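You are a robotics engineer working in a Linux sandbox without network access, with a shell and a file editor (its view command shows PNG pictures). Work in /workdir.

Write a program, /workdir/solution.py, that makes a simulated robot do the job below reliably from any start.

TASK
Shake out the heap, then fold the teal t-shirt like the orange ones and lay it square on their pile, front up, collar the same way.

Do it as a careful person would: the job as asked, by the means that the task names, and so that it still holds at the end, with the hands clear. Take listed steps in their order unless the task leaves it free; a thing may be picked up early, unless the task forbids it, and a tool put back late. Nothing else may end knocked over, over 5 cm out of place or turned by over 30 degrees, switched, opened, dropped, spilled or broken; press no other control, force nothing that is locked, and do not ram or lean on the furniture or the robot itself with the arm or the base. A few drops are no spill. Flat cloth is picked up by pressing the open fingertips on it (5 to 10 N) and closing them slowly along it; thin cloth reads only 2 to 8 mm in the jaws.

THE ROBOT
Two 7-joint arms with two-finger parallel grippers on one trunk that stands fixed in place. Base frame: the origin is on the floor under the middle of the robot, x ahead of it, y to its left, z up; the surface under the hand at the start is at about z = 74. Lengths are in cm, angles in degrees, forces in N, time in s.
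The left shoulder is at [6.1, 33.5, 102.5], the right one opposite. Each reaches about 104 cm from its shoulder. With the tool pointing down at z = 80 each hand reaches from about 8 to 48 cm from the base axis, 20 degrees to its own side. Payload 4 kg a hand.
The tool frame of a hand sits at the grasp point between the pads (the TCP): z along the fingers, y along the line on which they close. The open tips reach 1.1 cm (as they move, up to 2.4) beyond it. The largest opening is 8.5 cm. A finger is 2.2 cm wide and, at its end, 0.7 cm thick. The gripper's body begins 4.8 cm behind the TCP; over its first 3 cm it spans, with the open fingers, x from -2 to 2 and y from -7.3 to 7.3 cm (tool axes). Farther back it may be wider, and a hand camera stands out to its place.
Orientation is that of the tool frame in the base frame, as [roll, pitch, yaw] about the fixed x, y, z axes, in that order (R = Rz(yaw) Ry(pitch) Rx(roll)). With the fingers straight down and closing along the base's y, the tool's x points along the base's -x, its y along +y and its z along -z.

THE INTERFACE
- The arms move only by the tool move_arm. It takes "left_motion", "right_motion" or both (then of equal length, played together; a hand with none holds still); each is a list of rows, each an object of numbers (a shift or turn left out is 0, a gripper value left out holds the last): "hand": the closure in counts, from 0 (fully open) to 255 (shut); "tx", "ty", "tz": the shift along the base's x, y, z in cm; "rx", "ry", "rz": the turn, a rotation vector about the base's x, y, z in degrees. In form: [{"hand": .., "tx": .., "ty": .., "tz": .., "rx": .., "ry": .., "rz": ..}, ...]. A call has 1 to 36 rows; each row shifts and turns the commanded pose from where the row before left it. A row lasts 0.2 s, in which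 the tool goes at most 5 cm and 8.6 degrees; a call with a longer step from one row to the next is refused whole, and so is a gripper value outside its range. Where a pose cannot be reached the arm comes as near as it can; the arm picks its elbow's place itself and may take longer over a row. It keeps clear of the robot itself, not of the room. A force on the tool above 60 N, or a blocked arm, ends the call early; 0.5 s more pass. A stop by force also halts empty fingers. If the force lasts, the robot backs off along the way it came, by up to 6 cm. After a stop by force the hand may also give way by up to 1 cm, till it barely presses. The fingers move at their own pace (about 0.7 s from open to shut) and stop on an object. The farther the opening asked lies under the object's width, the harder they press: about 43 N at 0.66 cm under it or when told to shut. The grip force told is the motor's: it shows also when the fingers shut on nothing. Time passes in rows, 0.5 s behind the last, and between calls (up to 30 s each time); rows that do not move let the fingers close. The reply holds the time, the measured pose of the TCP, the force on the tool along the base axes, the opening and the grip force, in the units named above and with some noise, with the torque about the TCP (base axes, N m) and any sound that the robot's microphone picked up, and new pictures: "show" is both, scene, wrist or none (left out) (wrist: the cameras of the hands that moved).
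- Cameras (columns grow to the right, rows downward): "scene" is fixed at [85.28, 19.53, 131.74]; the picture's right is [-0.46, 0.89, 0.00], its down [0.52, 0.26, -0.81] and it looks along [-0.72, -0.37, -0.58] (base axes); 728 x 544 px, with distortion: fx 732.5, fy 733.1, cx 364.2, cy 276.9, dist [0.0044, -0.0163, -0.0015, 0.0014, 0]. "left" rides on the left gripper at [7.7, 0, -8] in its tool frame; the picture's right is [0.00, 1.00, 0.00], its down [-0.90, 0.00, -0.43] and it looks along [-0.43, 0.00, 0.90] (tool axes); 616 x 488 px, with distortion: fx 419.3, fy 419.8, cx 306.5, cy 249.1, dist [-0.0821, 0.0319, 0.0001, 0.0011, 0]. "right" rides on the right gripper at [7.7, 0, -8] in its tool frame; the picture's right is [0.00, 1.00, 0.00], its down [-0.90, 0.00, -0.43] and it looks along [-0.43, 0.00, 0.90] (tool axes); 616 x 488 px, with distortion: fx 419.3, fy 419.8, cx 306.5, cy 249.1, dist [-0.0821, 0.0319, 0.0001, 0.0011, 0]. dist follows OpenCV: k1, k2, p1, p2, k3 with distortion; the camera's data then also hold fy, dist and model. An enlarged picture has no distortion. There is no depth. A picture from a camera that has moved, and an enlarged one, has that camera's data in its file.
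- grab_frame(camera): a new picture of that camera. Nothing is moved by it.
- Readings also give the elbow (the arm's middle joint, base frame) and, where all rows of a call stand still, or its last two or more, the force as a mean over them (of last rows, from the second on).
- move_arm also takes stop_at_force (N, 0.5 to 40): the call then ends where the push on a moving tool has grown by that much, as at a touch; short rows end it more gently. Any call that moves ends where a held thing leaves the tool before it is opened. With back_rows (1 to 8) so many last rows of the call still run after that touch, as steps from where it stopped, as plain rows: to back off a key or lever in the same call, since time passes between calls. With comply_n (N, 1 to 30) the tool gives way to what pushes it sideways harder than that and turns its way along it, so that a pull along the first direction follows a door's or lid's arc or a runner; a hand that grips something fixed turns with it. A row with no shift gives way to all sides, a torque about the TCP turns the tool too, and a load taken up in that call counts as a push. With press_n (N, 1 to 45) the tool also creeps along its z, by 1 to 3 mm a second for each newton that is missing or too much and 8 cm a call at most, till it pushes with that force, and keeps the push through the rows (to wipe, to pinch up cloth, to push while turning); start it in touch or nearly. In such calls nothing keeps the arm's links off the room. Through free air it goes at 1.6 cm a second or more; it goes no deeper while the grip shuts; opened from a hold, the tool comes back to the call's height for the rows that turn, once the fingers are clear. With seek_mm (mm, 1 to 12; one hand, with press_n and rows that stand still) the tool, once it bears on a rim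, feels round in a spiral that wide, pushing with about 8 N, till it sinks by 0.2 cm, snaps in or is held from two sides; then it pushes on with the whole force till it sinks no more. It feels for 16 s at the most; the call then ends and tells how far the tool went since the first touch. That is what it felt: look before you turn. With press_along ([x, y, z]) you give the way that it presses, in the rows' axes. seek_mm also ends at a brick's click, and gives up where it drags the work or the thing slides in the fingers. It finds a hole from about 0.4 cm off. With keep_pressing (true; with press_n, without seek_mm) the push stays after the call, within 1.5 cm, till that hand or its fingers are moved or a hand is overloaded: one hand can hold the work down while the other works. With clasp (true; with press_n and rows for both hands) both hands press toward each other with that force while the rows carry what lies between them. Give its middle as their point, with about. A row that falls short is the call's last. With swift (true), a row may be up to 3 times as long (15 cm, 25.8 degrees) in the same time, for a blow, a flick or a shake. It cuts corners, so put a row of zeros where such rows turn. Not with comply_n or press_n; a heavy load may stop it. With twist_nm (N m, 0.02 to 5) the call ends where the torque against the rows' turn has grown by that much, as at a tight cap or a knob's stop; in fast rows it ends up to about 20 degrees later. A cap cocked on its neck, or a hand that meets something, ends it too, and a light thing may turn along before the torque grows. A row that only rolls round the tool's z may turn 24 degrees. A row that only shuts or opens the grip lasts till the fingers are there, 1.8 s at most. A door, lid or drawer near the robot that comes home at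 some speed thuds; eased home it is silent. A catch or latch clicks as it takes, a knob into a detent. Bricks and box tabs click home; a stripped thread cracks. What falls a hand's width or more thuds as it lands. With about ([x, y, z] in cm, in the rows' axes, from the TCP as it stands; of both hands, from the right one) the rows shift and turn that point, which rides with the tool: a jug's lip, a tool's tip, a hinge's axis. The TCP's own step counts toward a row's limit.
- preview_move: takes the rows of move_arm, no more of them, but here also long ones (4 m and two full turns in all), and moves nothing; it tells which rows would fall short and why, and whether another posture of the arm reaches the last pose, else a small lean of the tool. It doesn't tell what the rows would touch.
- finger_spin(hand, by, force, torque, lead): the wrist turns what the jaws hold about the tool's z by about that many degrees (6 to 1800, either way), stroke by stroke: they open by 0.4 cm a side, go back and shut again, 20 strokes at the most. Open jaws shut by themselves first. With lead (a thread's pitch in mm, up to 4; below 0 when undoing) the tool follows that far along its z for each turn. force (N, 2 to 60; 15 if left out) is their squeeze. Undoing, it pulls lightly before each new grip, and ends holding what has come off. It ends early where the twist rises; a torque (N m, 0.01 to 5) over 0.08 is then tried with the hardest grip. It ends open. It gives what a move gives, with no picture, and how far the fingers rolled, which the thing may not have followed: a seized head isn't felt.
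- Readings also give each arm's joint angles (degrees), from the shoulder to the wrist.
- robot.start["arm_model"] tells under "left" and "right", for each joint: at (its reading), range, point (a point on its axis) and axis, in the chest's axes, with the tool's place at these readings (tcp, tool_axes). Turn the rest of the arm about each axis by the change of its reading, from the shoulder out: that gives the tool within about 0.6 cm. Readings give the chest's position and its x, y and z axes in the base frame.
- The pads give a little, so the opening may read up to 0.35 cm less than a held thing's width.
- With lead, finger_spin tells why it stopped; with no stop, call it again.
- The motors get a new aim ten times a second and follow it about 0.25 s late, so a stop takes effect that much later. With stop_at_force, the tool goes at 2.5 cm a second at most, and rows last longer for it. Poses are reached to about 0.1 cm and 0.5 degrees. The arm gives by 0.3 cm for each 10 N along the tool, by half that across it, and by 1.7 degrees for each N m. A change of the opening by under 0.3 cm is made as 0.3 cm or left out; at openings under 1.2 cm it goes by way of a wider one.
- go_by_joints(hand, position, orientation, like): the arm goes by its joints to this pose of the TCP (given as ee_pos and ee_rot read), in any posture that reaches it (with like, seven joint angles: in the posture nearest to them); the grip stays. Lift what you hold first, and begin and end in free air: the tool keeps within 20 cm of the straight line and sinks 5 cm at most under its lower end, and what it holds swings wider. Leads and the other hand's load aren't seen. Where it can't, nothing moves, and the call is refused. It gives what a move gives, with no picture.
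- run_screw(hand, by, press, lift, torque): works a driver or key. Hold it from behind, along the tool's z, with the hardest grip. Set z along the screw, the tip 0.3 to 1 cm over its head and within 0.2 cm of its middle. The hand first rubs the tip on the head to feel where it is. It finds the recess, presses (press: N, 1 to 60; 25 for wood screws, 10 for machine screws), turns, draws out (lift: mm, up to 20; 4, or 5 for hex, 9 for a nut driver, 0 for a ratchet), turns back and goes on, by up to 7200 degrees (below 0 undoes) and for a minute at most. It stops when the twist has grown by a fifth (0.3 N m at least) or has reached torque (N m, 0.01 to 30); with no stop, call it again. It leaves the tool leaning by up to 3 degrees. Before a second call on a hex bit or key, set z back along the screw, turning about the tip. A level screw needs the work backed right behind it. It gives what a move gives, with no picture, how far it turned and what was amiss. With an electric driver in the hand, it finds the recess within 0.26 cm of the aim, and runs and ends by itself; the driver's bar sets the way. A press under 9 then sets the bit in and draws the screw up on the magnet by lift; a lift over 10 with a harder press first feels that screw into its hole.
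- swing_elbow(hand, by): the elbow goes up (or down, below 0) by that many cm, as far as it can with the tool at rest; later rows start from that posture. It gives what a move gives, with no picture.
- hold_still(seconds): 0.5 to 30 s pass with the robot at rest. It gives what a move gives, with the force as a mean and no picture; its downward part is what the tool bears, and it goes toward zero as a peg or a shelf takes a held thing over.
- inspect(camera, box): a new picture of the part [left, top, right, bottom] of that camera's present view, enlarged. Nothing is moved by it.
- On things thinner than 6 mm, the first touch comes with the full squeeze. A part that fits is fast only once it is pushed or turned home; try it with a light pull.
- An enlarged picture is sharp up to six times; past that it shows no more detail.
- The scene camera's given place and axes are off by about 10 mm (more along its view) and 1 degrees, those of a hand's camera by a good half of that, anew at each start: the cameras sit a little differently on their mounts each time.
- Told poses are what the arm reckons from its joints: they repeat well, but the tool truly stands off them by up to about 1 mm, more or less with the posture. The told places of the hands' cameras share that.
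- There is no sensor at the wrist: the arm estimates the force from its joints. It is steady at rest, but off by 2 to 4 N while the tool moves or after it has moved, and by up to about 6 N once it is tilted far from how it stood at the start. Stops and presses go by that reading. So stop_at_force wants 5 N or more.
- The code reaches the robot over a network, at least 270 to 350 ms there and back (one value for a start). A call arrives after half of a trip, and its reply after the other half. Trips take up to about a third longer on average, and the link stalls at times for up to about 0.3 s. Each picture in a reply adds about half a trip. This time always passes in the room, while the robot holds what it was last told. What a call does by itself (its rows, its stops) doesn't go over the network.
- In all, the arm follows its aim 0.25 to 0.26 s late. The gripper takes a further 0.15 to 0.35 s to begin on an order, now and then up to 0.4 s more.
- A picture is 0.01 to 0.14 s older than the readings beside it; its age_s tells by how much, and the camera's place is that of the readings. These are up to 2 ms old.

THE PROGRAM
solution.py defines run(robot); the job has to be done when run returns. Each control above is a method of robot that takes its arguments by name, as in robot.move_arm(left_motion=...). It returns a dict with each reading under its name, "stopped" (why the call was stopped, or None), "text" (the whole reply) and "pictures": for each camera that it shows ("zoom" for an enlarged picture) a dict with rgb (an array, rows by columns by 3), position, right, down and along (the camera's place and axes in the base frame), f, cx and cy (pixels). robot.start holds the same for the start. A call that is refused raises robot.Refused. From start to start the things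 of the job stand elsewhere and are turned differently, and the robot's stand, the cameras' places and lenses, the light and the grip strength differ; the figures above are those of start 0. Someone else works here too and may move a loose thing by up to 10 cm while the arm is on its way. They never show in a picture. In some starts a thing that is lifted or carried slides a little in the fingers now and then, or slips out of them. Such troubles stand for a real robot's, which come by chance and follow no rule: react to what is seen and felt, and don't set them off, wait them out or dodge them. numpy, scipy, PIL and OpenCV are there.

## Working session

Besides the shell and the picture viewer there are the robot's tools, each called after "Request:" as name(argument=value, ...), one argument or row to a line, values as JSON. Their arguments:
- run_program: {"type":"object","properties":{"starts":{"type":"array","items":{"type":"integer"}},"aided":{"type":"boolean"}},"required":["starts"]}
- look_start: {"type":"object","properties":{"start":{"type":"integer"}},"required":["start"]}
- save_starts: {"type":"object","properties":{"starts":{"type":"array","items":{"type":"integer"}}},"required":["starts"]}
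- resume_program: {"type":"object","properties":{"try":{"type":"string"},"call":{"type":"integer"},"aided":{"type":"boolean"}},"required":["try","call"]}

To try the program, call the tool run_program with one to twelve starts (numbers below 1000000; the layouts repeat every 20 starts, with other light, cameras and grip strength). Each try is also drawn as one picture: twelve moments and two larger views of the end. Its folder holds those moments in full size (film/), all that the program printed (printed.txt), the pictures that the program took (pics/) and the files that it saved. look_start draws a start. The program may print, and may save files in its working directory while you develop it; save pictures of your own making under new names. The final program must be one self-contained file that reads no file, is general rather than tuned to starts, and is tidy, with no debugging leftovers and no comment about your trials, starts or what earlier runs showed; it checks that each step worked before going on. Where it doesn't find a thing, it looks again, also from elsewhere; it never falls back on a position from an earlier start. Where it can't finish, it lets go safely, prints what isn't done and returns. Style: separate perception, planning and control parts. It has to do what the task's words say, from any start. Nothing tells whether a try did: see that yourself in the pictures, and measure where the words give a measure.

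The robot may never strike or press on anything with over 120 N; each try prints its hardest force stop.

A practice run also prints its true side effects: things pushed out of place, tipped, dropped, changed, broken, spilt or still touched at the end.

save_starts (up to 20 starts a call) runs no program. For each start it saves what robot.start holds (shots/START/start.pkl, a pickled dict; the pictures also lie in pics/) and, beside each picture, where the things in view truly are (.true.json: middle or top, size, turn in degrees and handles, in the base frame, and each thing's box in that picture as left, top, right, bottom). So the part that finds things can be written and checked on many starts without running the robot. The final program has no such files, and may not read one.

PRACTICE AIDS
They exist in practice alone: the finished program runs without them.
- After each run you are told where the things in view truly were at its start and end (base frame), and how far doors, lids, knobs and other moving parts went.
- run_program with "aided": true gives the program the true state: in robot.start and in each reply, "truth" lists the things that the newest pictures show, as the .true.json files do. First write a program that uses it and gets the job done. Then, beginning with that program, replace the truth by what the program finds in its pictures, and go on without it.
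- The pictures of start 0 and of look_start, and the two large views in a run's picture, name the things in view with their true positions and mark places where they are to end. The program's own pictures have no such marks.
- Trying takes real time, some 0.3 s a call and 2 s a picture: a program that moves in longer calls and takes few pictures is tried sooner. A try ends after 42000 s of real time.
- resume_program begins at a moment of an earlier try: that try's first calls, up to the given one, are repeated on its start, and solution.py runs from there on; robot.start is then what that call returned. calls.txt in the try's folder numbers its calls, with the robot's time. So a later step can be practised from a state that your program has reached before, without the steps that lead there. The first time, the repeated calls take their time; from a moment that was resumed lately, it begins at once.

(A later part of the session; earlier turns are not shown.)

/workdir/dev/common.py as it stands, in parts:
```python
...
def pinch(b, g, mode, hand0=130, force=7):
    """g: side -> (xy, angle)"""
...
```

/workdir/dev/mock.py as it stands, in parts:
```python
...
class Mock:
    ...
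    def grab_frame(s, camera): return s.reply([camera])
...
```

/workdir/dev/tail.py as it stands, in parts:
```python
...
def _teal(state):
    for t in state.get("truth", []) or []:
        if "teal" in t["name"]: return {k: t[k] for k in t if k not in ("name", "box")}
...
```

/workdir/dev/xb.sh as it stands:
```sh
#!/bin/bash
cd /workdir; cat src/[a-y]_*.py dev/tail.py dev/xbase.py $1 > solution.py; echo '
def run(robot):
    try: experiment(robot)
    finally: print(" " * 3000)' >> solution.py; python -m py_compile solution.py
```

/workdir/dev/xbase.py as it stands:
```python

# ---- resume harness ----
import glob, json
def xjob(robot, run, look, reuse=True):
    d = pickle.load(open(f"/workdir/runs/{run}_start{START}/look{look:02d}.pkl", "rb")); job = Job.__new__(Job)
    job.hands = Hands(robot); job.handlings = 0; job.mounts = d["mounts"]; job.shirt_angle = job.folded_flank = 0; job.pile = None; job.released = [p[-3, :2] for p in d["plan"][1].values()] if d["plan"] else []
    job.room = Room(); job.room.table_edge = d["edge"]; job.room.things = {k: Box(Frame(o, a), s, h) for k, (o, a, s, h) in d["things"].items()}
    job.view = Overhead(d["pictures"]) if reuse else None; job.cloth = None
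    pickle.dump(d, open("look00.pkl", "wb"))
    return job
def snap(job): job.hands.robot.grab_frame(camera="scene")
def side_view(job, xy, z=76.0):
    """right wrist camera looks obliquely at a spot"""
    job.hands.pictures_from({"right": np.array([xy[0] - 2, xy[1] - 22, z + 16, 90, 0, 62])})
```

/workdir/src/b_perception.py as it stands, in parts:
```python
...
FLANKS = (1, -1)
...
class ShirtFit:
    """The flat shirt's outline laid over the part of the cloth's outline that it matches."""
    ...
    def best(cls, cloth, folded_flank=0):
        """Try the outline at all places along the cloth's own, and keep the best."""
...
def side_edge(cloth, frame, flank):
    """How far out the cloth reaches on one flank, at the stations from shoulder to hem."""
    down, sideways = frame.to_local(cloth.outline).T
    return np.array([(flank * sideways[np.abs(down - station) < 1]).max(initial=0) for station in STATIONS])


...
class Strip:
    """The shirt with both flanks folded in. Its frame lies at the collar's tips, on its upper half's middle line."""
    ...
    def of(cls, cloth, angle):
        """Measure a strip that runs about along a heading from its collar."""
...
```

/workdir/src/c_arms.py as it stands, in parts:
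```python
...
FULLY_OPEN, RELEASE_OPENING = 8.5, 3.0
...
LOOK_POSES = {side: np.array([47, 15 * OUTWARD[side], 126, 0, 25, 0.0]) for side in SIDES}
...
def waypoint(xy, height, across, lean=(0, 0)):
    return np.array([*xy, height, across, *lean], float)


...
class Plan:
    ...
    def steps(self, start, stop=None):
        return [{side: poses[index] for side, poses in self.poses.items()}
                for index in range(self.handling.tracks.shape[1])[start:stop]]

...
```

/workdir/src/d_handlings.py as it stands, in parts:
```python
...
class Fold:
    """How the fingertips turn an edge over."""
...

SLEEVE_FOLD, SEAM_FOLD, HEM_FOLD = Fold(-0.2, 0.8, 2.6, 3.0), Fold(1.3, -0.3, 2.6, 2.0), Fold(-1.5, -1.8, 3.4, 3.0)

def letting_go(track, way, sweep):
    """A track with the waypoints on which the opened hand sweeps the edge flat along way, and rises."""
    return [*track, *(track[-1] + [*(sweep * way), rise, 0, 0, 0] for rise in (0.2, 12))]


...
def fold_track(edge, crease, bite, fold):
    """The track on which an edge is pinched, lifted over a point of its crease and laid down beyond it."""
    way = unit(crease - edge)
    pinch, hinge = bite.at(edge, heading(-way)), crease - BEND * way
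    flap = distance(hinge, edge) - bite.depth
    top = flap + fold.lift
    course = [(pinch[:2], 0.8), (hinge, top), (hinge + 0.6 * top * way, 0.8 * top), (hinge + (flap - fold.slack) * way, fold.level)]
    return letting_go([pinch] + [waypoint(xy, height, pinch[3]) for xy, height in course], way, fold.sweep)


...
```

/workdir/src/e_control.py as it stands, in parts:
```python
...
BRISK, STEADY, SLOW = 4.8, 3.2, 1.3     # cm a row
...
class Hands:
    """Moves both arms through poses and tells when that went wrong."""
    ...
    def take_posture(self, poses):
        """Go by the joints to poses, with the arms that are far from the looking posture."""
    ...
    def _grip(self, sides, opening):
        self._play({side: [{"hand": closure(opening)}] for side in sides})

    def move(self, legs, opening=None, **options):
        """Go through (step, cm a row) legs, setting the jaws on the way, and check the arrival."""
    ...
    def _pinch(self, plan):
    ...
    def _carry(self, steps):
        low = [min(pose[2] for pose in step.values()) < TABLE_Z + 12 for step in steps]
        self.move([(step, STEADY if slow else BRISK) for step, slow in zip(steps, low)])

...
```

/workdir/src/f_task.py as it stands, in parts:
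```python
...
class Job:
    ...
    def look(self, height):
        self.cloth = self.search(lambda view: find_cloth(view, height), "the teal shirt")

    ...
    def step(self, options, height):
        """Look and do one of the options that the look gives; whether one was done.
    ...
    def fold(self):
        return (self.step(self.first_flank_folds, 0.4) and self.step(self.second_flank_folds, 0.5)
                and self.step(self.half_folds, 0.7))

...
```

```bash
cd /workdir && python dev/t_flank.py; cat runs/028_start118/printed.txt | cut -c1-300 | head -40
```

```text
106 1st l pinch [60.9, 12.8, 76.3, 20.1, 0.0, 0.0] endlean [0.0, 0.0] z 76.6 w 0.29 end err [-0.1, 0.0, -0.5] -> [8.5, 8.3, 8.2]
106 2nd l pinch [69.8, -12.0, 76.2, 21.0, 20.0, 2.0] endlean [4.0, -4.0] z 76.8 w 0.29 end err [-0.1, 0.2, -0.7] -> [8.5, 8.3, 7.4]
108 1st l pinch [66.2, 12.9, 76.3, 3.0, 0.0, 0.0] endlean [0.0, 0.0] z 76.7 w 0.36 end err [0.0, 0.1, -0.2] -> [8.9, 8.7, 8.6]
108 2nd l pinch [67.0, -13.7, 76.2, 1.9, 14.0, -2.0] endlean [4.0, -4.0] z 76.8 w 0.48 end err [-0.1, 0.0, -0.8] -> [8.1, 7.7, 7.5]
110 1st l pinch [63.5, 11.9, 76.3, 1.0, 0.0, 0.0] endlean [0.0, 0.0] z 76.6 w 0.36 end err [-0.1, 0.1, -0.5] -> [8.5, 8.5, 8.6]
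110 2nd r pinch [64.2, -14.9, 76.3, 1.5, 0.0, 0.0] endlean [0.0, 0.0] z 76.6 w 0.33 end err [-0.1, -0.2, -0.5] -> [8.9, 8.5, 8.2]
111 1st l pinch [63.9, 13.4, 76.3, 2.0, 0.0, 0.0] endlean [0.0, 0.0] z 76.6 w 0.31 end err [-0.1, 0.3, -0.6] -> [8.8, 8.8, 8.7]
111 2nd r pinch [65.1, -13.1, 76.3, 2.6, 0.0, 0.0] endlean [0.0, 0.0] z 76.6 w 0.53 end err [-0.2, -0.1, -0.4] -> [8.8, 8.5, 8.3]
112 1st l pinch [60.0, 15.9, 76.3, 9.2, 0.0, 0.0] endlean [0.0, 0.0] z 76.7 w 0.36 end err [-0.2, 0.2, -0.6] -> [9.1, 8.7, 8.3]
112 2nd l pinch [64.1, -9.5, 76.3, 9.0, 4.0, 0.0] endlean [0.0, 0.0] z 76.8 w 0.36 end err [-0.1, 0.1, -0.5] -> [8.4, 7.6, 7.7]
114 1st l pinch [62.7, 15.7, 76.3, 8.4, 0.0, 0.0] endlean [0.0, 0.0] z 76.6 w 0.47 end err [0.0, 0.1, -0.4] -> [9.2, 9.0, 8.4]
114 2nd l pinch [66.1, -10.1, 76.3, 8.6, 10.0, 2.0] endlean [0.0, 0.0] z 76.7 w 0.47 end err [-0.2, 0.0, -0.7] -> [8.4, 7.9, 8.2]
114 1st l pinch [59.6, 15.7, 76.3, 7.8, 0.0, 0.0] endlean [0.0, 0.0] z 76.6 w 0.4 end err [-0.2, 0.2, -0.4] -> [8.7, 8.7, 8.9]
114 2nd l pinch [63.5, -10.5, 76.3, 7.7, 4.0, 0.0] endlean [0.0, 0.0] z 76.7 w 0.4 end err [0.0, 0.2, -0.6] -> [8.2, 8.2, 7.6]
100 1st l pinch [65.8, 11.7, 76.3, 7.8, 0.0, 0.0] endlean [0.0, 0.0] z 76.7 w 0.4 end err [-0.1, 0.2, -0.5] -> [8.7, 8.3, 8.4]
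100 2nd l pinch [68.8, -13.7, 76.2, 8.3, 20.0, 0.0] endlean [8.0, -2.0] z 76.8 w 0.4 end err [-0.1, 0.1, -1.1] -> [8.1, 7.3, 6.8]
101 1st r pinch [68.7, 9.5, 76.2, -8.9, 12.0, 0.0] endlean [0.0, 2.0] z 76.8 w 0.45 end err [-0.1, 0.0, -0.7] -> [7.6, 6.8, 6.2]
101 2nd r pinch [65.8, -16.8, 76.3, -7.0, 0.0, 0.0] endlean [0.0, 0.0] z 76.6 w 0.45 end err [-0.1, -0.1, -0.5] -> [7.9, 7.6, 7.5]
101 1st r pinch [68.8, 10.9, 76.2, -10.1, 16.0, -2.0] endlean [4.0, 0.0] z 76.8 w 0.36 end err [-0.1, -0.1, -0.6] -> [7.3, 6.2, 4.9]
101 1st l pinch [61.3, 22.1, 76.3, 21.0, 0.0, 0.0] endlean [0.0, 0.0] z 76.6 w 0.36 end err [-0.1, 0.1, -0.5] -> [8.4, 8.3, 8.3]
101 2nd l pinch [70.7, -2.8, 76.3, 21.6, 10.0, 4.0] endlean [0.0, 0.0] z 76.8 w 0.39 end err [-0.2, 0.1, -0.8] -> [8.4, 7.9, 6.8]
109 1st l pinch [59.9, 15.7, 76.3, 8.3, 0.0, 0.0] endlean [0.0, 0.0] z 76.6 w 0.23 end err [-0.1, 0.0, -0.5] -> [8.7, 8.4, 8.2]
109 2nd l pinch [64.0, -11.1, 76.3, 8.6, 6.0, 0.0] endlean [0.0, 0.0] z 76.7 w 0.43 end err [-0.2, 0.0, -0.7] -> [8.2, 8.1, 7.9]
115 1st l pinch [63.4, 25.9, 76.3, 21.2, 0.0, 0.0] endlean [0.0, 0.0] z 76.6 w 0.36 end err [-0.1, 0.1, -0.4] -> [8.5, 8.6, 8.2]
115 2nd l pinch [72.4, 1.3, 76.3, 20.9, 8.0, 2.0] endlean [0.0, 0.0] z 76.9 w 0.64 end err [-0.1, 0.0, -0.5] -> [8.4, 8.0, 9.0]
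116 1st l pinch [70.1, 11.1, 76.3, 16.1, 0.0, 0.0] endlean [4.0, 0.0] z 76.6 w 0.41 end err [-0.1, 0.2, -0.5] -> [8.8, 8.8, 8.6]
116 2nd l pinch [76.1, -14.1, 75.9, -164.4, 32.7, -1.4] endlean [10.7, -19.4] z 76.8 w 0.41 end err [-0.1, 0.0, -0.6] -> [8.3, 7.6, 7.6]
117 1st l pinch [59.9, 15.5, 76.3, 9.3, 0.0, 0.0] endlean [0.0, 0.0] z 76.6 w 0.62 end err [-0.2, 0.2, -0.4] -> [8.9, 8.3, 8.4]
117 2nd l pinch [64.4, -11.3, 76.3, 9.7, 8.0, 0.0] endlean [0.0, 0.0] z 76.7 w 0.35 end err [-0.1, 0.1, -0.6] -> [8.4, 8.5, 8.0]
118 1st r pinch [69.1, 13.2, 76.2, -0.2, 20.0, -0.1] endlean [20.0, -0.1] z 76.8 w 0.23 end err [-0.1, -0.1, -0.8] -> [6.7, 5.5, 4.5]
118 1st r pinch [69.7, 11.9, 76.2, 175.6, 18.1, -0.5] endlean [0.1, 13.5] z 76.8 w 0.43 end err [-0.4, 0.0, -0.8] -> [7.4, 7.0, 6.3]
118 2nd r pinch [69.1, -14.0, 76.3, -2.9, 0.0, 0.0] endlean [0.0, 0.0] z 76.6 w 0.51 end err [-0.2, -0.2, -0.6] -> [8.5, 8.3, 7.7]
118 1st r pinch [67.5, 11.8, 76.2, -5.6, 14.0, 0.0] endlean [2.0, 0.0] z 76.7 w 0.23 end err [-0.3, -0.1, -0.9] -> [7.5, 7.0, 6.5]
118 2nd r pinch [66.4, -14.2, 76.3, -3.7, 0.0, 0.0] endlean [0.0, 0.0] z 76.6 w 0.59 end err [-0.2, -0.3, -0.7] -> [8.1, 7.9, 7.5]
119 1st r pinch [61.6, 10.1, 76.3, -0.4, 0.0, 0.0] endlean [0.0, 0.0] z 76.6 w 0.59 end err [-0.2, 0.0, -0.6] -> [9.0, 8.8, 8.4]
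119 2nd r pinch [62.0, -16.2, 76.3, 0.2, 0.0, 0.0] endlean [0.0, 0.0] z 76.6 w 0.35 end err [-0.1, -0.1, -0.6] -> [8.0, 7.8, 7.6]
   fit sc148 at [28.9 -0.3] a-0.2 body 0.98 extra 3 up False
   edges [18.9 18.8 17.8 16.4 15.6 15.6 15.8 15.8 15.7 15.5 15.3] [17.3 16.8 17.  15.6 15.2 15.4 15.4 15.6 15.7 15.9 15.5]
DO fold a flank {'left': ([41.7, 15.6, 76.2, -0.2, 20.0, -0.1], [41.6, 5.8, 78.8, -0.2, 20.0, -0.1]), 'right': ([69.1, 13.2, 76.2, -0.2, 20.0, -0.1], [69.0, 6.3, 79.4, -0.2, 20.0, -0.1])}
   t=492.2 real=4752 n=22 {} None | l [41.6, 15.7, 76.8] F[-0.8, 0.0, 1.2] w3.59 g0.0 q7=-76.7 el[22, 12, 136] | r [69.0, 13.2, 76.9] F[-1.4, 0.6, -1.1] w3.63 g0.1 q7=-47.9 el[36, -7, 116] |
   t=498.5 real=4909 n=3 {'press_n': 8.0} None | l [41.8, 15.5, 76.9] F[-0.6, -1.0, 8.8] w0.7 g4.3 q7=-76.4 el[21, 12, 136] | r [69.6, 13.3, 76.8] F[-2.5, -0.9, 7.0] w0.23 g27.8 q7=-47.8 el[37, -7, 115] |
   t=500.7 real=4965 n=6 {} None | l [41.6, 6.0, 78.4] F[-0.5, 0.6, 0.7] w0.66 g3.9 q7=-80.4 el[20, 12, 136] | r [68.9, 6.2, 78.4] F[-1.6, 1.0, -3.0] w0.23 g27.5 q7=-45.0 el[36, -11, 122] |
   t=502.3 real=5001 n=1 {} None | l [41.6, 6.0, 78.4] F[-0.4, 0.7, 0.7] w3.0 g0.0 q7=-80.4 el[20, 12, 136] | r [68.9, 6.3, 78.4] F[-0.6, 0.4, -2.5] w3.04 g0.0 q7=-45.0 el[36, -11, 122] |
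   t=505.1 real=5042 n=6 {} None | l [41.6, 2.8, 90.7] F[-0.7, 0.6, 0.1] w3.0 g0.0 q7=-69.9 el[17, 21, 141] | r [69.0, 4.3, 91.2] F[0.0, 0.0, -2.4] w3.04 g0.0 q7=-41.1 el[34, -14, 128] |
STEP first_flank_folds True
   t=508.9 real=5048 n=11 {'show': 'wrist'} None | l [46.9, 15.0, 126.0] F[-0.6, 1.1, 0.2] w8.5 g0.1 q7=-30.4 el[9, 31, 144] | r [47.0, -15.0, 126.1] F[0.4, 0.0, -1.7] w8.46 g0.1 q7=-30.9 el[9, -32, 144] |
LOOK 1 t 508.9 active 20 {'centre': [49.3, -2.0, 74.8], 'corners': [[31.0, 8.9, 74.9], [35.5, -17.3, 75.8], [71.9, -15.1, 74.6], [70.8, 6.4, 75.2]], 'top_z': 79.5, 'own_corners': [[70.5, 5.2, 77.8], [71.9, -15.1, 74.6], [44.0, -17.9, 75.0], [37.5, 7.3, 76.5]], 'lies_open': 0.7, 'neck': [30.4, -0.7, 
   fit sc119 at [28.6  0.3] a1.1 body 0.98 extra 3 up False
   edges [9.5 9.1 8.6 8.7 8.7 8.6 8.3 7.7 7.  6.  5.6] [17.9 18.1 18.  16.8 16.  15.8 15.8 15.8 16.  16.1 15.9]
STEP second_flank_folds False
   strip 3.7274902826400846 -2.1806843221110634 [27.8 26.9 26.7 25.  24.7 24.6 24.2 23.8 23.  22.1 21.2]
                                                                                                                                                                                                                                                                                                            
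```

```bash
cd /workdir && cat > dev/x1.py <<'EOF'
def experiment(robot):
    SCENE[0] = False
    job = xjob(robot, "024", 16)
    job.hands.take_posture(LOOK_POSES)
    H = job.hands
    def shot(what):
        r = robot.grab_frame(camera="right"); print("  SHOT", what, _teal(r))
    def stepwise(self, plan):
        self._pinch(plan); shot("pinched")
        for k, st in enumerate(plan.steps(1, -2)):
            self._carry([st]); shot(f"wp{k+1}")
        self._grip(plan.poses, RELEASE_OPENING); shot("opened")
        self.move([(plan.steps(-2)[0], SLOW)]); shot("swept")
        self.move([(plan.steps(-2)[1], BRISK)]); shot("risen")
    Hands.perform = stepwise
    job.step(job.first_flank_folds, 0.4)
    job.look(0.5); fit = ShirtFit.best(job.cloth, job.folded_flank); print("   edges", *(side_edge(job.cloth, fit.frame, f).round(1) for f in FLANKS))
EOF
dev/xb.sh dev/x1.py
```

```text
(no output)
```

Request:
resume_program(
  try="024_start118",
  call=135,
  aided=true,
)

```text
start 118: the program ran to its end; ended at 517 s after 20 calls; force stops 0; side effects: none; picture: runs/029_start118/film.png
truly, at the start (base frame, cm): teal t-shirt middle [43.5, -1.3, 77.4], its own corners (two of the hem, then the upper outer ends) [[42.8, -5.7, 74.1], [40.8, -0.7, 74.2], [42.5, 10.3, 74.1], [49.3, -5.2, 74.1]], the middle of its top edge [43.6, 1.6, 79.7], 18% lying open; folded orange t-shirt middle [43.7, 36.0, 78.0], turned -71.0 degrees; folded orange t-shirt middle [44.0, 36.8, 75.9], turned -74.0 degrees; laundry board middle [44.1, 36.6, 74.4], turned -73.0 degrees; laundry tub middle [58.6, -31.9, 78.2], turned -111.0 degrees
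truly, at the end (base frame, cm): teal t-shirt middle [49.3, -2.1, 74.8], its own corners (two of the hem, then the upper outer ends) [[70.7, 5.2, 77.6], [72.0, -14.9, 74.6], [44.0, -17.7, 75.0], [37.1, 6.4, 76.2]], the middle of its top edge [30.3, -0.5, 74.3], 68% lying open
```

```bash
cd /workdir && cut -c1-330 runs/029_start118/printed.txt | head -40; ls runs/029_start118/pics; cat dev/pics.py; python dev/pics.py 029_start118 '*right.png' 4 0.62
```

```text
   fit sc148 at [28.9 -0.3] a-0.2 body 0.98 extra 3 up False
   edges [18.9 18.8 17.8 16.4 15.6 15.6 15.8 15.8 15.7 15.5 15.3] [17.3 16.8 17.  15.6 15.2 15.4 15.4 15.6 15.7 15.9 15.5]
   t=492.1 real=26 n=22 {} None | l [41.6, 15.7, 76.9] F[-0.3, -0.4, 1.0] w3.59 g0.0 q7=-76.7 el[22, 12, 136] | r [69.1, 13.2, 76.9] F[-1.0, 0.3, -0.5] w3.63 g0.1 q7=-48.0 el[36, -7, 116] |
   t=495.0 real=101 n=3 {'press_n': 8.0} None | l [41.9, 15.5, 76.9] F[-0.9, -1.9, 8.6] w0.51 g28.1 q7=-76.5 el[22, 13, 136] | r [69.6, 13.2, 76.7] F[-1.9, -1.5, 8.3] w0.23 g27.8 q7=-47.8 el[36, -7, 115] |
  SHOT pinched {'centre': [49.6, 0.2, 74.5], 'corners': [[37.9, 19.1, 76.1], [35.5, -17.1, 75.8], [72.0, -15.0, 74.5], [71.8, 13.1, 75.2]], 'top_z': 76.7, 'own_corners': [[71.5, 13.3, 74.4], [72.0, -15.0, 74.5], [44.0, -17.7, 75.0], [37.1, 16.4, 74.4]], 'lies_open': 0.86, 'neck': [30.9, -0.2, 74.3]}
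   t=496.7 real=159 n=1 {} None | l [41.6, 15.7, 76.9] F[0.5, -0.2, 6.7] w0.51 g28.0 q7=-76.7 el[22, 13, 136] | r [69.1, 13.3, 76.8] F[0.9, 0.5, 4.9] w0.23 g27.9 q7=-47.3 el[36, -7, 116] |
  SHOT wp1 {'centre': [49.4, 0.3, 74.5], 'corners': [[37.7, 19.3, 76.1], [35.5, -17.1, 75.8], [72.0, -14.9, 74.6], [71.3, 13.2, 75.2]], 'top_z': 76.7, 'own_corners': [[71.0, 13.3, 74.4], [72.0, -14.9, 74.6], [44.0, -17.7, 75.0], [36.9, 16.6, 74.4]], 'lies_open': 0.86, 'neck': [30.8, -0.1, 74.3]}
   t=498.9 real=221 n=3 {} None | l [41.5, 9.6, 80.0] F[-0.2, 0.3, 0.4] w0.47 g27.2 q7=-78.5 el[20, 15, 138] | r [68.8, 8.6, 79.4] F[-0.3, 0.8, -1.5] w0.23 g27.9 q7=-46.1 el[36, -10, 120] |
  SHOT wp2 {'centre': [49.3, -0.9, 75.1], 'corners': [[32.2, 11.2, 74.7], [35.5, -17.1, 75.8], [72.0, -14.9, 74.6], [69.9, 9.7, 75.7]], 'top_z': 79.4, 'own_corners': [[70.6, 8.7, 76.9], [72.0, -14.9, 74.6], [44.0, -17.7, 75.0], [37.7, 11.9, 76.6]], 'lies_open': 0.75, 'neck': [30.3, -0.5, 74.3]}
   t=500.6 real=269 n=1 {} None | l [41.6, 6.9, 79.6] F[-0.4, 0.4, 0.5] w0.47 g28.3 q7=-79.3 el[20, 14, 137] | r [69.0, 6.5, 79.3] F[-1.7, 0.4, -3.0] w0.23 g27.9 q7=-45.5 el[36, -11, 122] |
  SHOT wp3 {'centre': [49.4, -1.5, 75.0], 'corners': [[31.7, 10.3, 74.8], [35.5, -17.1, 75.8], [72.0, -14.9, 74.6], [70.0, 7.7, 75.7]], 'top_z': 79.3, 'own_corners': [[70.9, 6.5, 76.9], [72.0, -14.9, 74.6], [44.0, -17.7, 75.0], [37.6, 9.3, 76.5]], 'lies_open': 0.7, 'neck': [30.3, -0.5, 74.3]}
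   t=502.3 real=318 n=1 {} None | l [41.7, 5.9, 78.7] F[-0.4, 1.0, -0.5] w0.47 g28.1 q7=-81.3 el[20, 12, 136] | r [69.1, 5.8, 78.7] F[0.0, -0.1, -2.0] w0.23 g27.1 q7=-45.2 el[36, -11, 122] |
  SHOT wp4 {'centre': [49.4, -1.8, 74.9], 'corners': [[31.1, 9.5, 74.6], [35.5, -17.1, 75.8], [72.0, -14.9, 74.6], [71.3, 5.7, 77.2]], 'top_z': 78.5, 'own_corners': [[71.0, 5.8, 76.3], [72.0, -14.9, 74.6], [44.0, -17.7, 75.0], [37.4, 8.0, 75.9]], 'lies_open': 0.68, 'neck': [30.3, -0.5, 74.2]}
   t=504.4 real=372 n=1 {} None | l [41.7, 5.9, 78.7] F[-0.4, 0.7, -0.5] w3.0 g0.1 q7=-81.2 el[20, 12, 136] | r [69.0, 5.8, 78.7] F[0.6, -0.2, -0.8] w3.04 g0.0 q7=-45.3 el[36, -11, 122] |
  SHOT opened {'centre': [49.3, -1.9, 74.8], 'corners': [[31.0, 9.4, 74.6], [35.5, -17.1, 75.8], [72.0, -14.9, 74.6], [70.7, 6.4, 77.1]], 'top_z': 78.7, 'own_corners': [[70.7, 6.4, 77.1], [72.0, -14.9, 74.6], [44.0, -17.7, 75.0], [37.3, 7.8, 75.7]], 'lies_open': 0.68, 'neck': [30.3, -0.5, 74.3]}
   t=507.2 real=434 n=3 {} None | l [41.7, 2.9, 78.9] F[0.4, -0.7, -1.6] w3.0 g0.0 q7=-80.4 el[20, 12, 136] | r [69.0, 3.9, 79.0] F[-0.2, 0.4, -1.7] w3.04 g0.1 q7=-44.4 el[36, -12, 123] |
  SHOT swept {'centre': [49.3, -2.1, 74.8], 'corners': [[31.0, 9.4, 74.5], [35.5, -17.1, 75.8], [72.0, -14.9, 74.6], [70.2, 6.1, 76.0]], 'top_z': 79.2, 'own_corners': [[70.7, 4.9, 77.4], [72.0, -14.9, 74.6], [44.0, -17.7, 75.0], [37.2, 6.4, 76.2]], 'lies_open': 0.68, 'neck': [30.3, -0.5, 74.3]}
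   t=509.3 real=472 n=3 {} None | l [41.6, 2.8, 90.8] F[-0.3, 1.2, -0.6] w3.0 g0.1 q7=-69.4 el[17, 21, 141] | r [69.1, 3.8, 90.8] F[0.0, 0.0, -2.1] w3.04 g0.1 q7=-40.5 el[34, -14, 128] |
  SHOT risen {'centre': [49.3, -2.1, 74.8], 'corners': [[31.0, 9.4, 74.5], [35.5, -17.1, 75.8], [72.0, -14.9, 74.6], [70.2, 6.2, 76.0]], 'top_z': 79.2, 'own_corners': [[70.7, 5.2, 77.6], [72.0, -14.9, 74.6], [44.0, -17.7, 75.0], [37.1, 6.4, 76.2]], 'lies_open': 0.68, 'neck': [30.3, -0.5, 74.3]}
STEP first_flank_folds True
   t=513.9 real=478 n=12 {'show': 'wrist'} None | l [47.1, 14.9, 126.0] F[-0.9, 1.6, -0.3] w8.5 g0.0 q7=-30.6 el[9, 32, 144] | r [47.0, -15.0, 126.0] F[-0.3, 1.1, -1.2] w8.5 g0.0 q7=-30.8 el[9, -32, 144] |
LOOK 1 t 513.9 active 0 {'centre': [49.3, -2.1, 74.8], 'corners': [[31.0, 9.4, 74.5], [35.5, -17.1, 75.8], [72.0, -14.9, 74.6], [70.2, 6.2, 76.0]], 'top_z': 79.2, 'own_corners': [[70.7, 5.2, 77.6], [72.0, -14.9, 74.6], [44.0, -17.7, 75.0], [37.1, 6.4, 76.2]], 'lies_open': 0.68, 'neck': [30.3, -0.5, 74.3]}
   edges [9.1 8.9 8.4 8.4 8.4 8.3 8.1 7.6 6.7 5.4 4.7] [17.8 17.8 17.8 17.3 16.  15.9 15.8 15.9 15.9 16.  15.9]
                                                                                                                                                                                                                                                                                                                                          
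175_left.json
175_left.png
175_right.json
175_right.png
179_right.json
179_right.png
181_right.json
181_right.png
183_right.json
183_right.png
185_right.json
185_right.png
187_right.json
187_right.png
189_right.json
189_right.png
192_right.json
192_right.png
194_right.json
194_right.png
195_left.json
195_left.png
195_right.json
195_right.png
"""usage: pics.py RUN_start pattern cols scale"""
import sys,glob,cv2,numpy as np
fs=sorted(glob.glob(f'/workdir/runs/{sys.argv[1]}/pics/{sys.argv[2]}.png')); C=int(sys.argv[3]); K=float(sys.argv[4])
fs=[f for f in fs if not (f.endswith('right.png') and f.replace('right','left') in fs)][int(sys.argv[5]) if len(sys.argv)>5 else 0:]
ims=[cv2.putText(cv2.resize(cv2.imread(f),(int(616*K),int(488*K)),interpolation=cv2.INTER_AREA),f.split('/')[-1],(3,14),0,0.5,(0,0,255),1) for f in fs]
while len(ims)%C: ims.append(ims[0]*0)
cv2.imwrite('/workdir/dev/v.png',np.vstack([np.hstack(ims[i:i+C]) for i in range(0,len(ims),C)]))Traceback (most recent call last):
  File "/workdir/dev/pics.py", line 7, in <module>
    cv2.imwrite('/workdir/dev/v.png',np.vstack([np.hstack(ims[i:i+C]) for i in range(0,len(ims),C)]))
                                     ~~~~~~~~~^^^^^^^^^^^^^^^^^^^^^^^^^^^^^^^^^^^^^^^^^^^^^^^^^^^^^^
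    return _nx.concatenate(arrs, 0, dtype=dtype, casting=casting)
           ~~~~~~~~~~~~~~~^^^^^^^^^^^^^^^^^^^^^^^^^^^^^^^^^^^^^^^
ValueError: need at least one array to concatenate
```

View /workdir/dev/v.png

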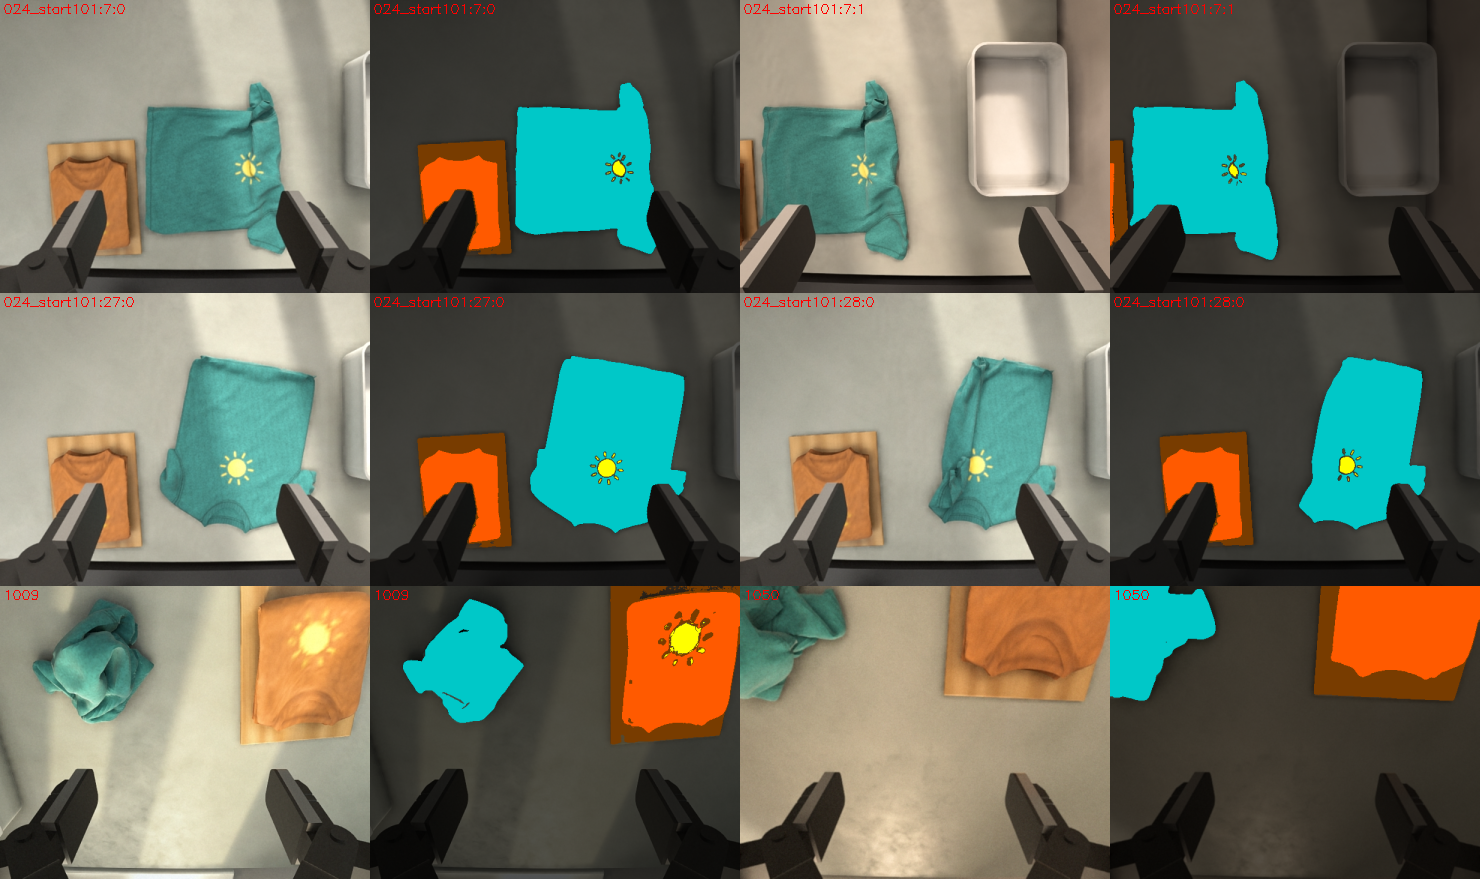

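```bash
cd /workdir && python dev/pics.py 029_start118 '*right' 4 0.75
```

```text
(no output)
```

View /workdir/dev/v.png

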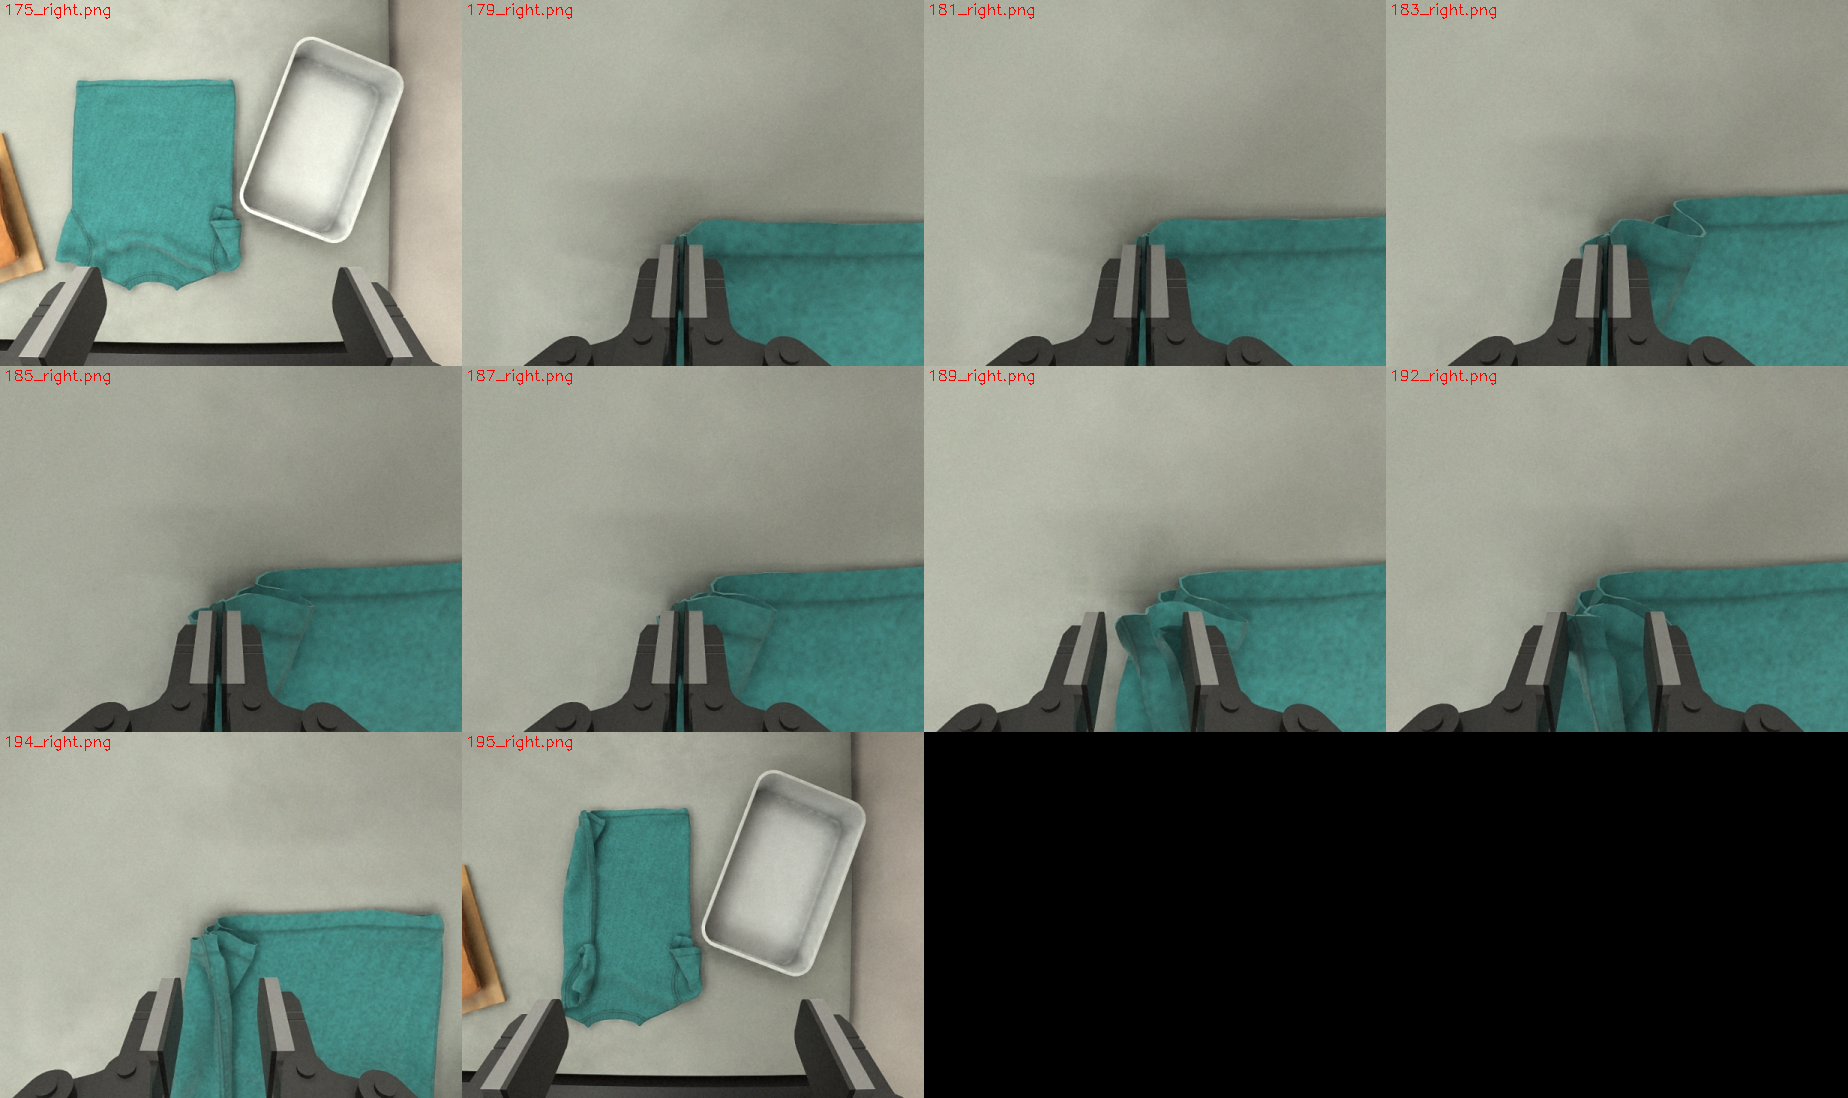

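```bash
cd /workdir && python - <<'EOF'
f='src/d_handlings.py'; s=open(f).read()
old=s[s.index("    top = flap + fold.lift\n"):s.index("    return letting_go([pinch] + [waypoint(xy, height, pinch[3])")]
new='''    top, reach = flap + fold.lift, flap - fold.slack
    course = [(pinch[:2], 1.2), (hinge, top), (hinge + 0.6 * min(top, reach) * way, 0.8 * top), (hinge + reach * way, fold.level)]
'''
s=s.replace(old,new).replace("Fold(1.3, -0.3, 2.6, 2.0)","Fold(3.4, -0.3, 2.8, 2.0)")
open(f,'w').write(s)
EOF
cat > dev/x1.py <<'EOF'
def experiment(robot):
    SCENE[0] = False
    job = xjob(robot, "024", 16)
    job.hands.take_posture(LOOK_POSES)
    job.step(job.first_flank_folds, 0.4) and job.step(job.second_flank_folds, 0.5)
    job.look(0.7); st = Strip.of(job.cloth, job.shirt_angle); print("   strip", st.collar_offset, st.hem_offset, st.widths.round(1))
EOF
dev/xb.sh dev/x1.py
```

```text
(no output)
```

Request:
resume_program(
  try="024_start118",
  call=135,
  aided=true,
)

```text
start 118: the program ran to its end; ended at 533 s after 16 calls; force stops 0; side effects: none; picture: runs/030_start118/film.png
truly, at the start (base frame, cm): teal t-shirt middle [43.5, -1.3, 77.4], its own corners (two of the hem, then the upper outer ends) [[42.8, -5.7, 74.1], [40.8, -0.7, 74.2], [42.5, 10.3, 74.1], [49.3, -5.2, 74.1]], the middle of its top edge [43.6, 1.6, 79.7], 18% lying open; folded orange t-shirt middle [43.7, 36.0, 78.0], turned -71.0 degrees; folded orange t-shirt middle [44.0, 36.8, 75.9], turned -74.0 degrees; laundry board middle [44.1, 36.6, 74.4], turned -73.0 degrees; laundry tub middle [58.6, -31.9, 78.2], turned -111.0 degrees
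truly, at the end (base frame, cm): teal t-shirt middle [49.8, -0.4, 74.8], its own corners (two of the hem, then the upper outer ends) [[71.7, 3.2, 76.4], [71.3, -4.3, 76.1], [43.0, -2.3, 76.7], [37.2, 5.4, 76.0]], the middle of its top edge [30.5, -0.4, 74.2], 53% lying open
```

```bash
cd /workdir; cut -c1-330 runs/030_start118/printed.txt | head -40; python dev/pics.py 030_start118 '*left' 4 0.75
```

```text
   fit sc148 at [28.9 -0.3] a-0.2 body 0.98 extra 3 up False
   edges [18.9 18.8 17.8 16.4 15.6 15.6 15.8 15.8 15.7 15.5 15.3] [17.3 16.8 17.  15.6 15.2 15.4 15.4 15.6 15.7 15.9 15.5]
DO fold a flank {'left': ([41.7, 15.6, 76.2, -0.2, 20.0, -0.1], [41.6, 5.8, 78.8, -0.2, 20.0, -0.1]), 'right': ([69.1, 13.2, 76.2, -0.2, 20.0, -0.1], [69.0, 5.8, 79.0, -0.2, 20.0, -0.1])}
   t=492.2 real=24 n=22 {} None | l [41.6, 15.7, 76.8] F[-0.4, -0.5, 1.1] w3.59 g0.1 q7=-78.3 el[21, 12, 136] | r [69.0, 13.2, 76.9] F[-1.0, 0.5, -1.5] w3.63 g0.1 q7=-48.0 el[36, -7, 116] |
   t=495.1 real=99 n=3 {'press_n': 8.0} None | l [41.9, 15.5, 76.9] F[0.3, -1.7, 8.8] w0.51 g28.1 q7=-78.0 el[22, 12, 136] | r [69.6, 13.2, 76.8] F[-2.7, -1.7, 7.5] w0.23 g27.8 q7=-47.8 el[37, -7, 115] |
   t=497.2 real=168 n=6 {} None | l [41.5, 5.9, 78.4] F[-0.2, 2.0, 0.8] w0.51 g28.4 q7=-82.0 el[20, 13, 136] | r [68.8, 5.8, 78.0] F[-0.5, 1.9, -1.4] w0.23 g27.5 q7=-45.7 el[36, -11, 122] |
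   t=498.8 real=214 n=1 {} None | l [41.5, 6.0, 78.3] F[-0.3, 1.6, 0.5] w3.0 g0.0 q7=-82.0 el[20, 12, 136] | r [68.8, 5.8, 78.0] F[-0.4, 0.2, -0.9] w3.04 g0.1 q7=-45.1 el[36, -11, 122] |
   t=501.8 real=263 n=6 {} None | l [41.6, 2.9, 90.7] F[-0.8, 0.3, 0.2] w3.0 g0.1 q7=-69.2 el[17, 21, 141] | r [69.0, 3.8, 90.9] F[-1.0, 0.3, -1.6] w3.04 g0.0 q7=-40.7 el[34, -14, 128] |
STEP first_flank_folds True
   t=505.1 real=267 n=12 {'show': 'wrist'} None | l [46.9, 15.0, 126.0] F[-0.9, 0.5, -1.1] w8.5 g0.0 q7=-30.7 el[9, 32, 144] | r [47.0, -15.1, 126.1] F[-0.9, 1.1, -2.3] w8.5 g0.0 q7=-31.0 el[9, -32, 144] |
LOOK 1 t 505.1 active 16 {'centre': [49.3, -1.9, 74.7], 'corners': [[30.9, 9.3, 74.5], [35.6, -17.2, 75.8], [71.9, -15.0, 74.6], [70.9, 10.1, 75.6]], 'top_z': 79.1, 'own_corners': [[70.9, 5.8, 76.1], [71.9, -15.0, 74.6], [44.0, -17.8, 75.0], [36.5, 5.9, 76.1]], 'lies_open': 0.71, 'neck': [30.4, -0.5, 74.3]}
   fit sc122 at [28.6  0.4] a1.1 body 1.00 extra 3 up False
   edges [8.8 8.8 8.5 8.6 8.8 8.7 8.6 8.6 8.5 8.2 8.5] [17.9 18.  18.1 17.2 16.  15.9 15.8 15.9 15.9 16.  16. ]
DO fold a flank {'right': ([41.7, -15.7, 76.2, 1.1, 20.0, 0.4], [41.4, -5.1, 78.8, 1.1, 20.0, 0.4]), 'left': ([69.0, -13.1, 76.2, 1.1, 20.0, 0.4], [68.8, -4.5, 79.0, 1.1, 20.0, 0.4])}
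   t=514.9 real=309 n=22 {} None | l [69.0, -13.1, 76.8] F[-0.3, 1.1, 0.4] w3.59 g0.0 q7=-49.6 el[37, 7, 116] | r [41.7, -15.8, 77.0] F[-0.8, 1.8, -0.6] w3.63 g0.0 q7=-74.6 el[22, -13, 136] |
   t=521.2 real=494 n=3 {'press_n': 8.0} None | r [42.0, -15.6, 76.9] F[-0.2, 2.6, 8.3] w0.82 g4.3 q7=-74.3 el[22, -13, 136] | l [69.5, -13.2, 76.8] F[-0.6, 2.6, 8.7] w0.43 g6.1 q7=-49.3 el[37, 7, 115] |
   t=523.4 real=567 n=6 {} None | l [68.7, -4.3, 78.2] F[-0.1, 0.7, 0.6] w0.35 g5.2 q7=-48.1 el[37, 12, 123] | r [41.3, -5.2, 78.2] F[-1.1, 0.8, -1.0] w0.74 g2.7 q7=-79.1 el[20, -12, 136] |
   t=524.9 real=605 n=1 {} None | r [41.3, -5.2, 78.3] F[-1.0, -0.8, -1.0] w3.04 g0.0 q7=-78.6 el[20, -12, 136] | l [68.7, -4.4, 78.1] F[0.3, 0.5, 0.7] w2.96 g0.0 q7=-48.1 el[36, 12, 123] |
   t=527.1 real=646 n=6 {} None | l [68.8, -2.4, 91.0] F[-1.2, 0.0, 0.1] w2.96 g0.1 q7=-42.4 el[34, 15, 128] | r [41.4, -2.2, 90.8] F[-0.3, 1.9, -2.0] w3.04 g0.0 q7=-69.1 el[17, -21, 141] |
STEP second_flank_folds True
   t=530.3 real=650 n=11 {'show': 'wrist'} None | l [47.1, 15.0, 125.9] F[0.1, 1.0, 1.3] w8.5 g0.0 q7=-31.2 el[9, 32, 144] | r [47.0, -15.0, 126.0] F[-0.3, -0.5, -0.2] w8.5 g0.0 q7=-30.1 el[9, -32, 144] |
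LOOK 2 t 530.3 active 36 {'centre': [49.8, -0.4, 74.8], 'corners': [[31.7, 9.4, 74.6], [31.3, -10.5, 74.2], [72.5, -7.8, 74.7], [72.1, 8.2, 75.8]], 'top_z': 79.0, 'own_corners': [[71.7, 3.2, 76.4], [71.3, -4.3, 76.1], [43.0, -2.3, 76.7], [37.2, 5.4, 76.0]], 'lies_open': 0.53, 'neck': [30.5, -0.4, 74.2]}
   strip 0.5459846933637005 0.050371021630689405 [19.4 19.  18.6 18.  18.2 17.6 17.2 16.6 16.2 15.6 15. ]
                                                                                                                                                                                                                                                                                                                                          
```

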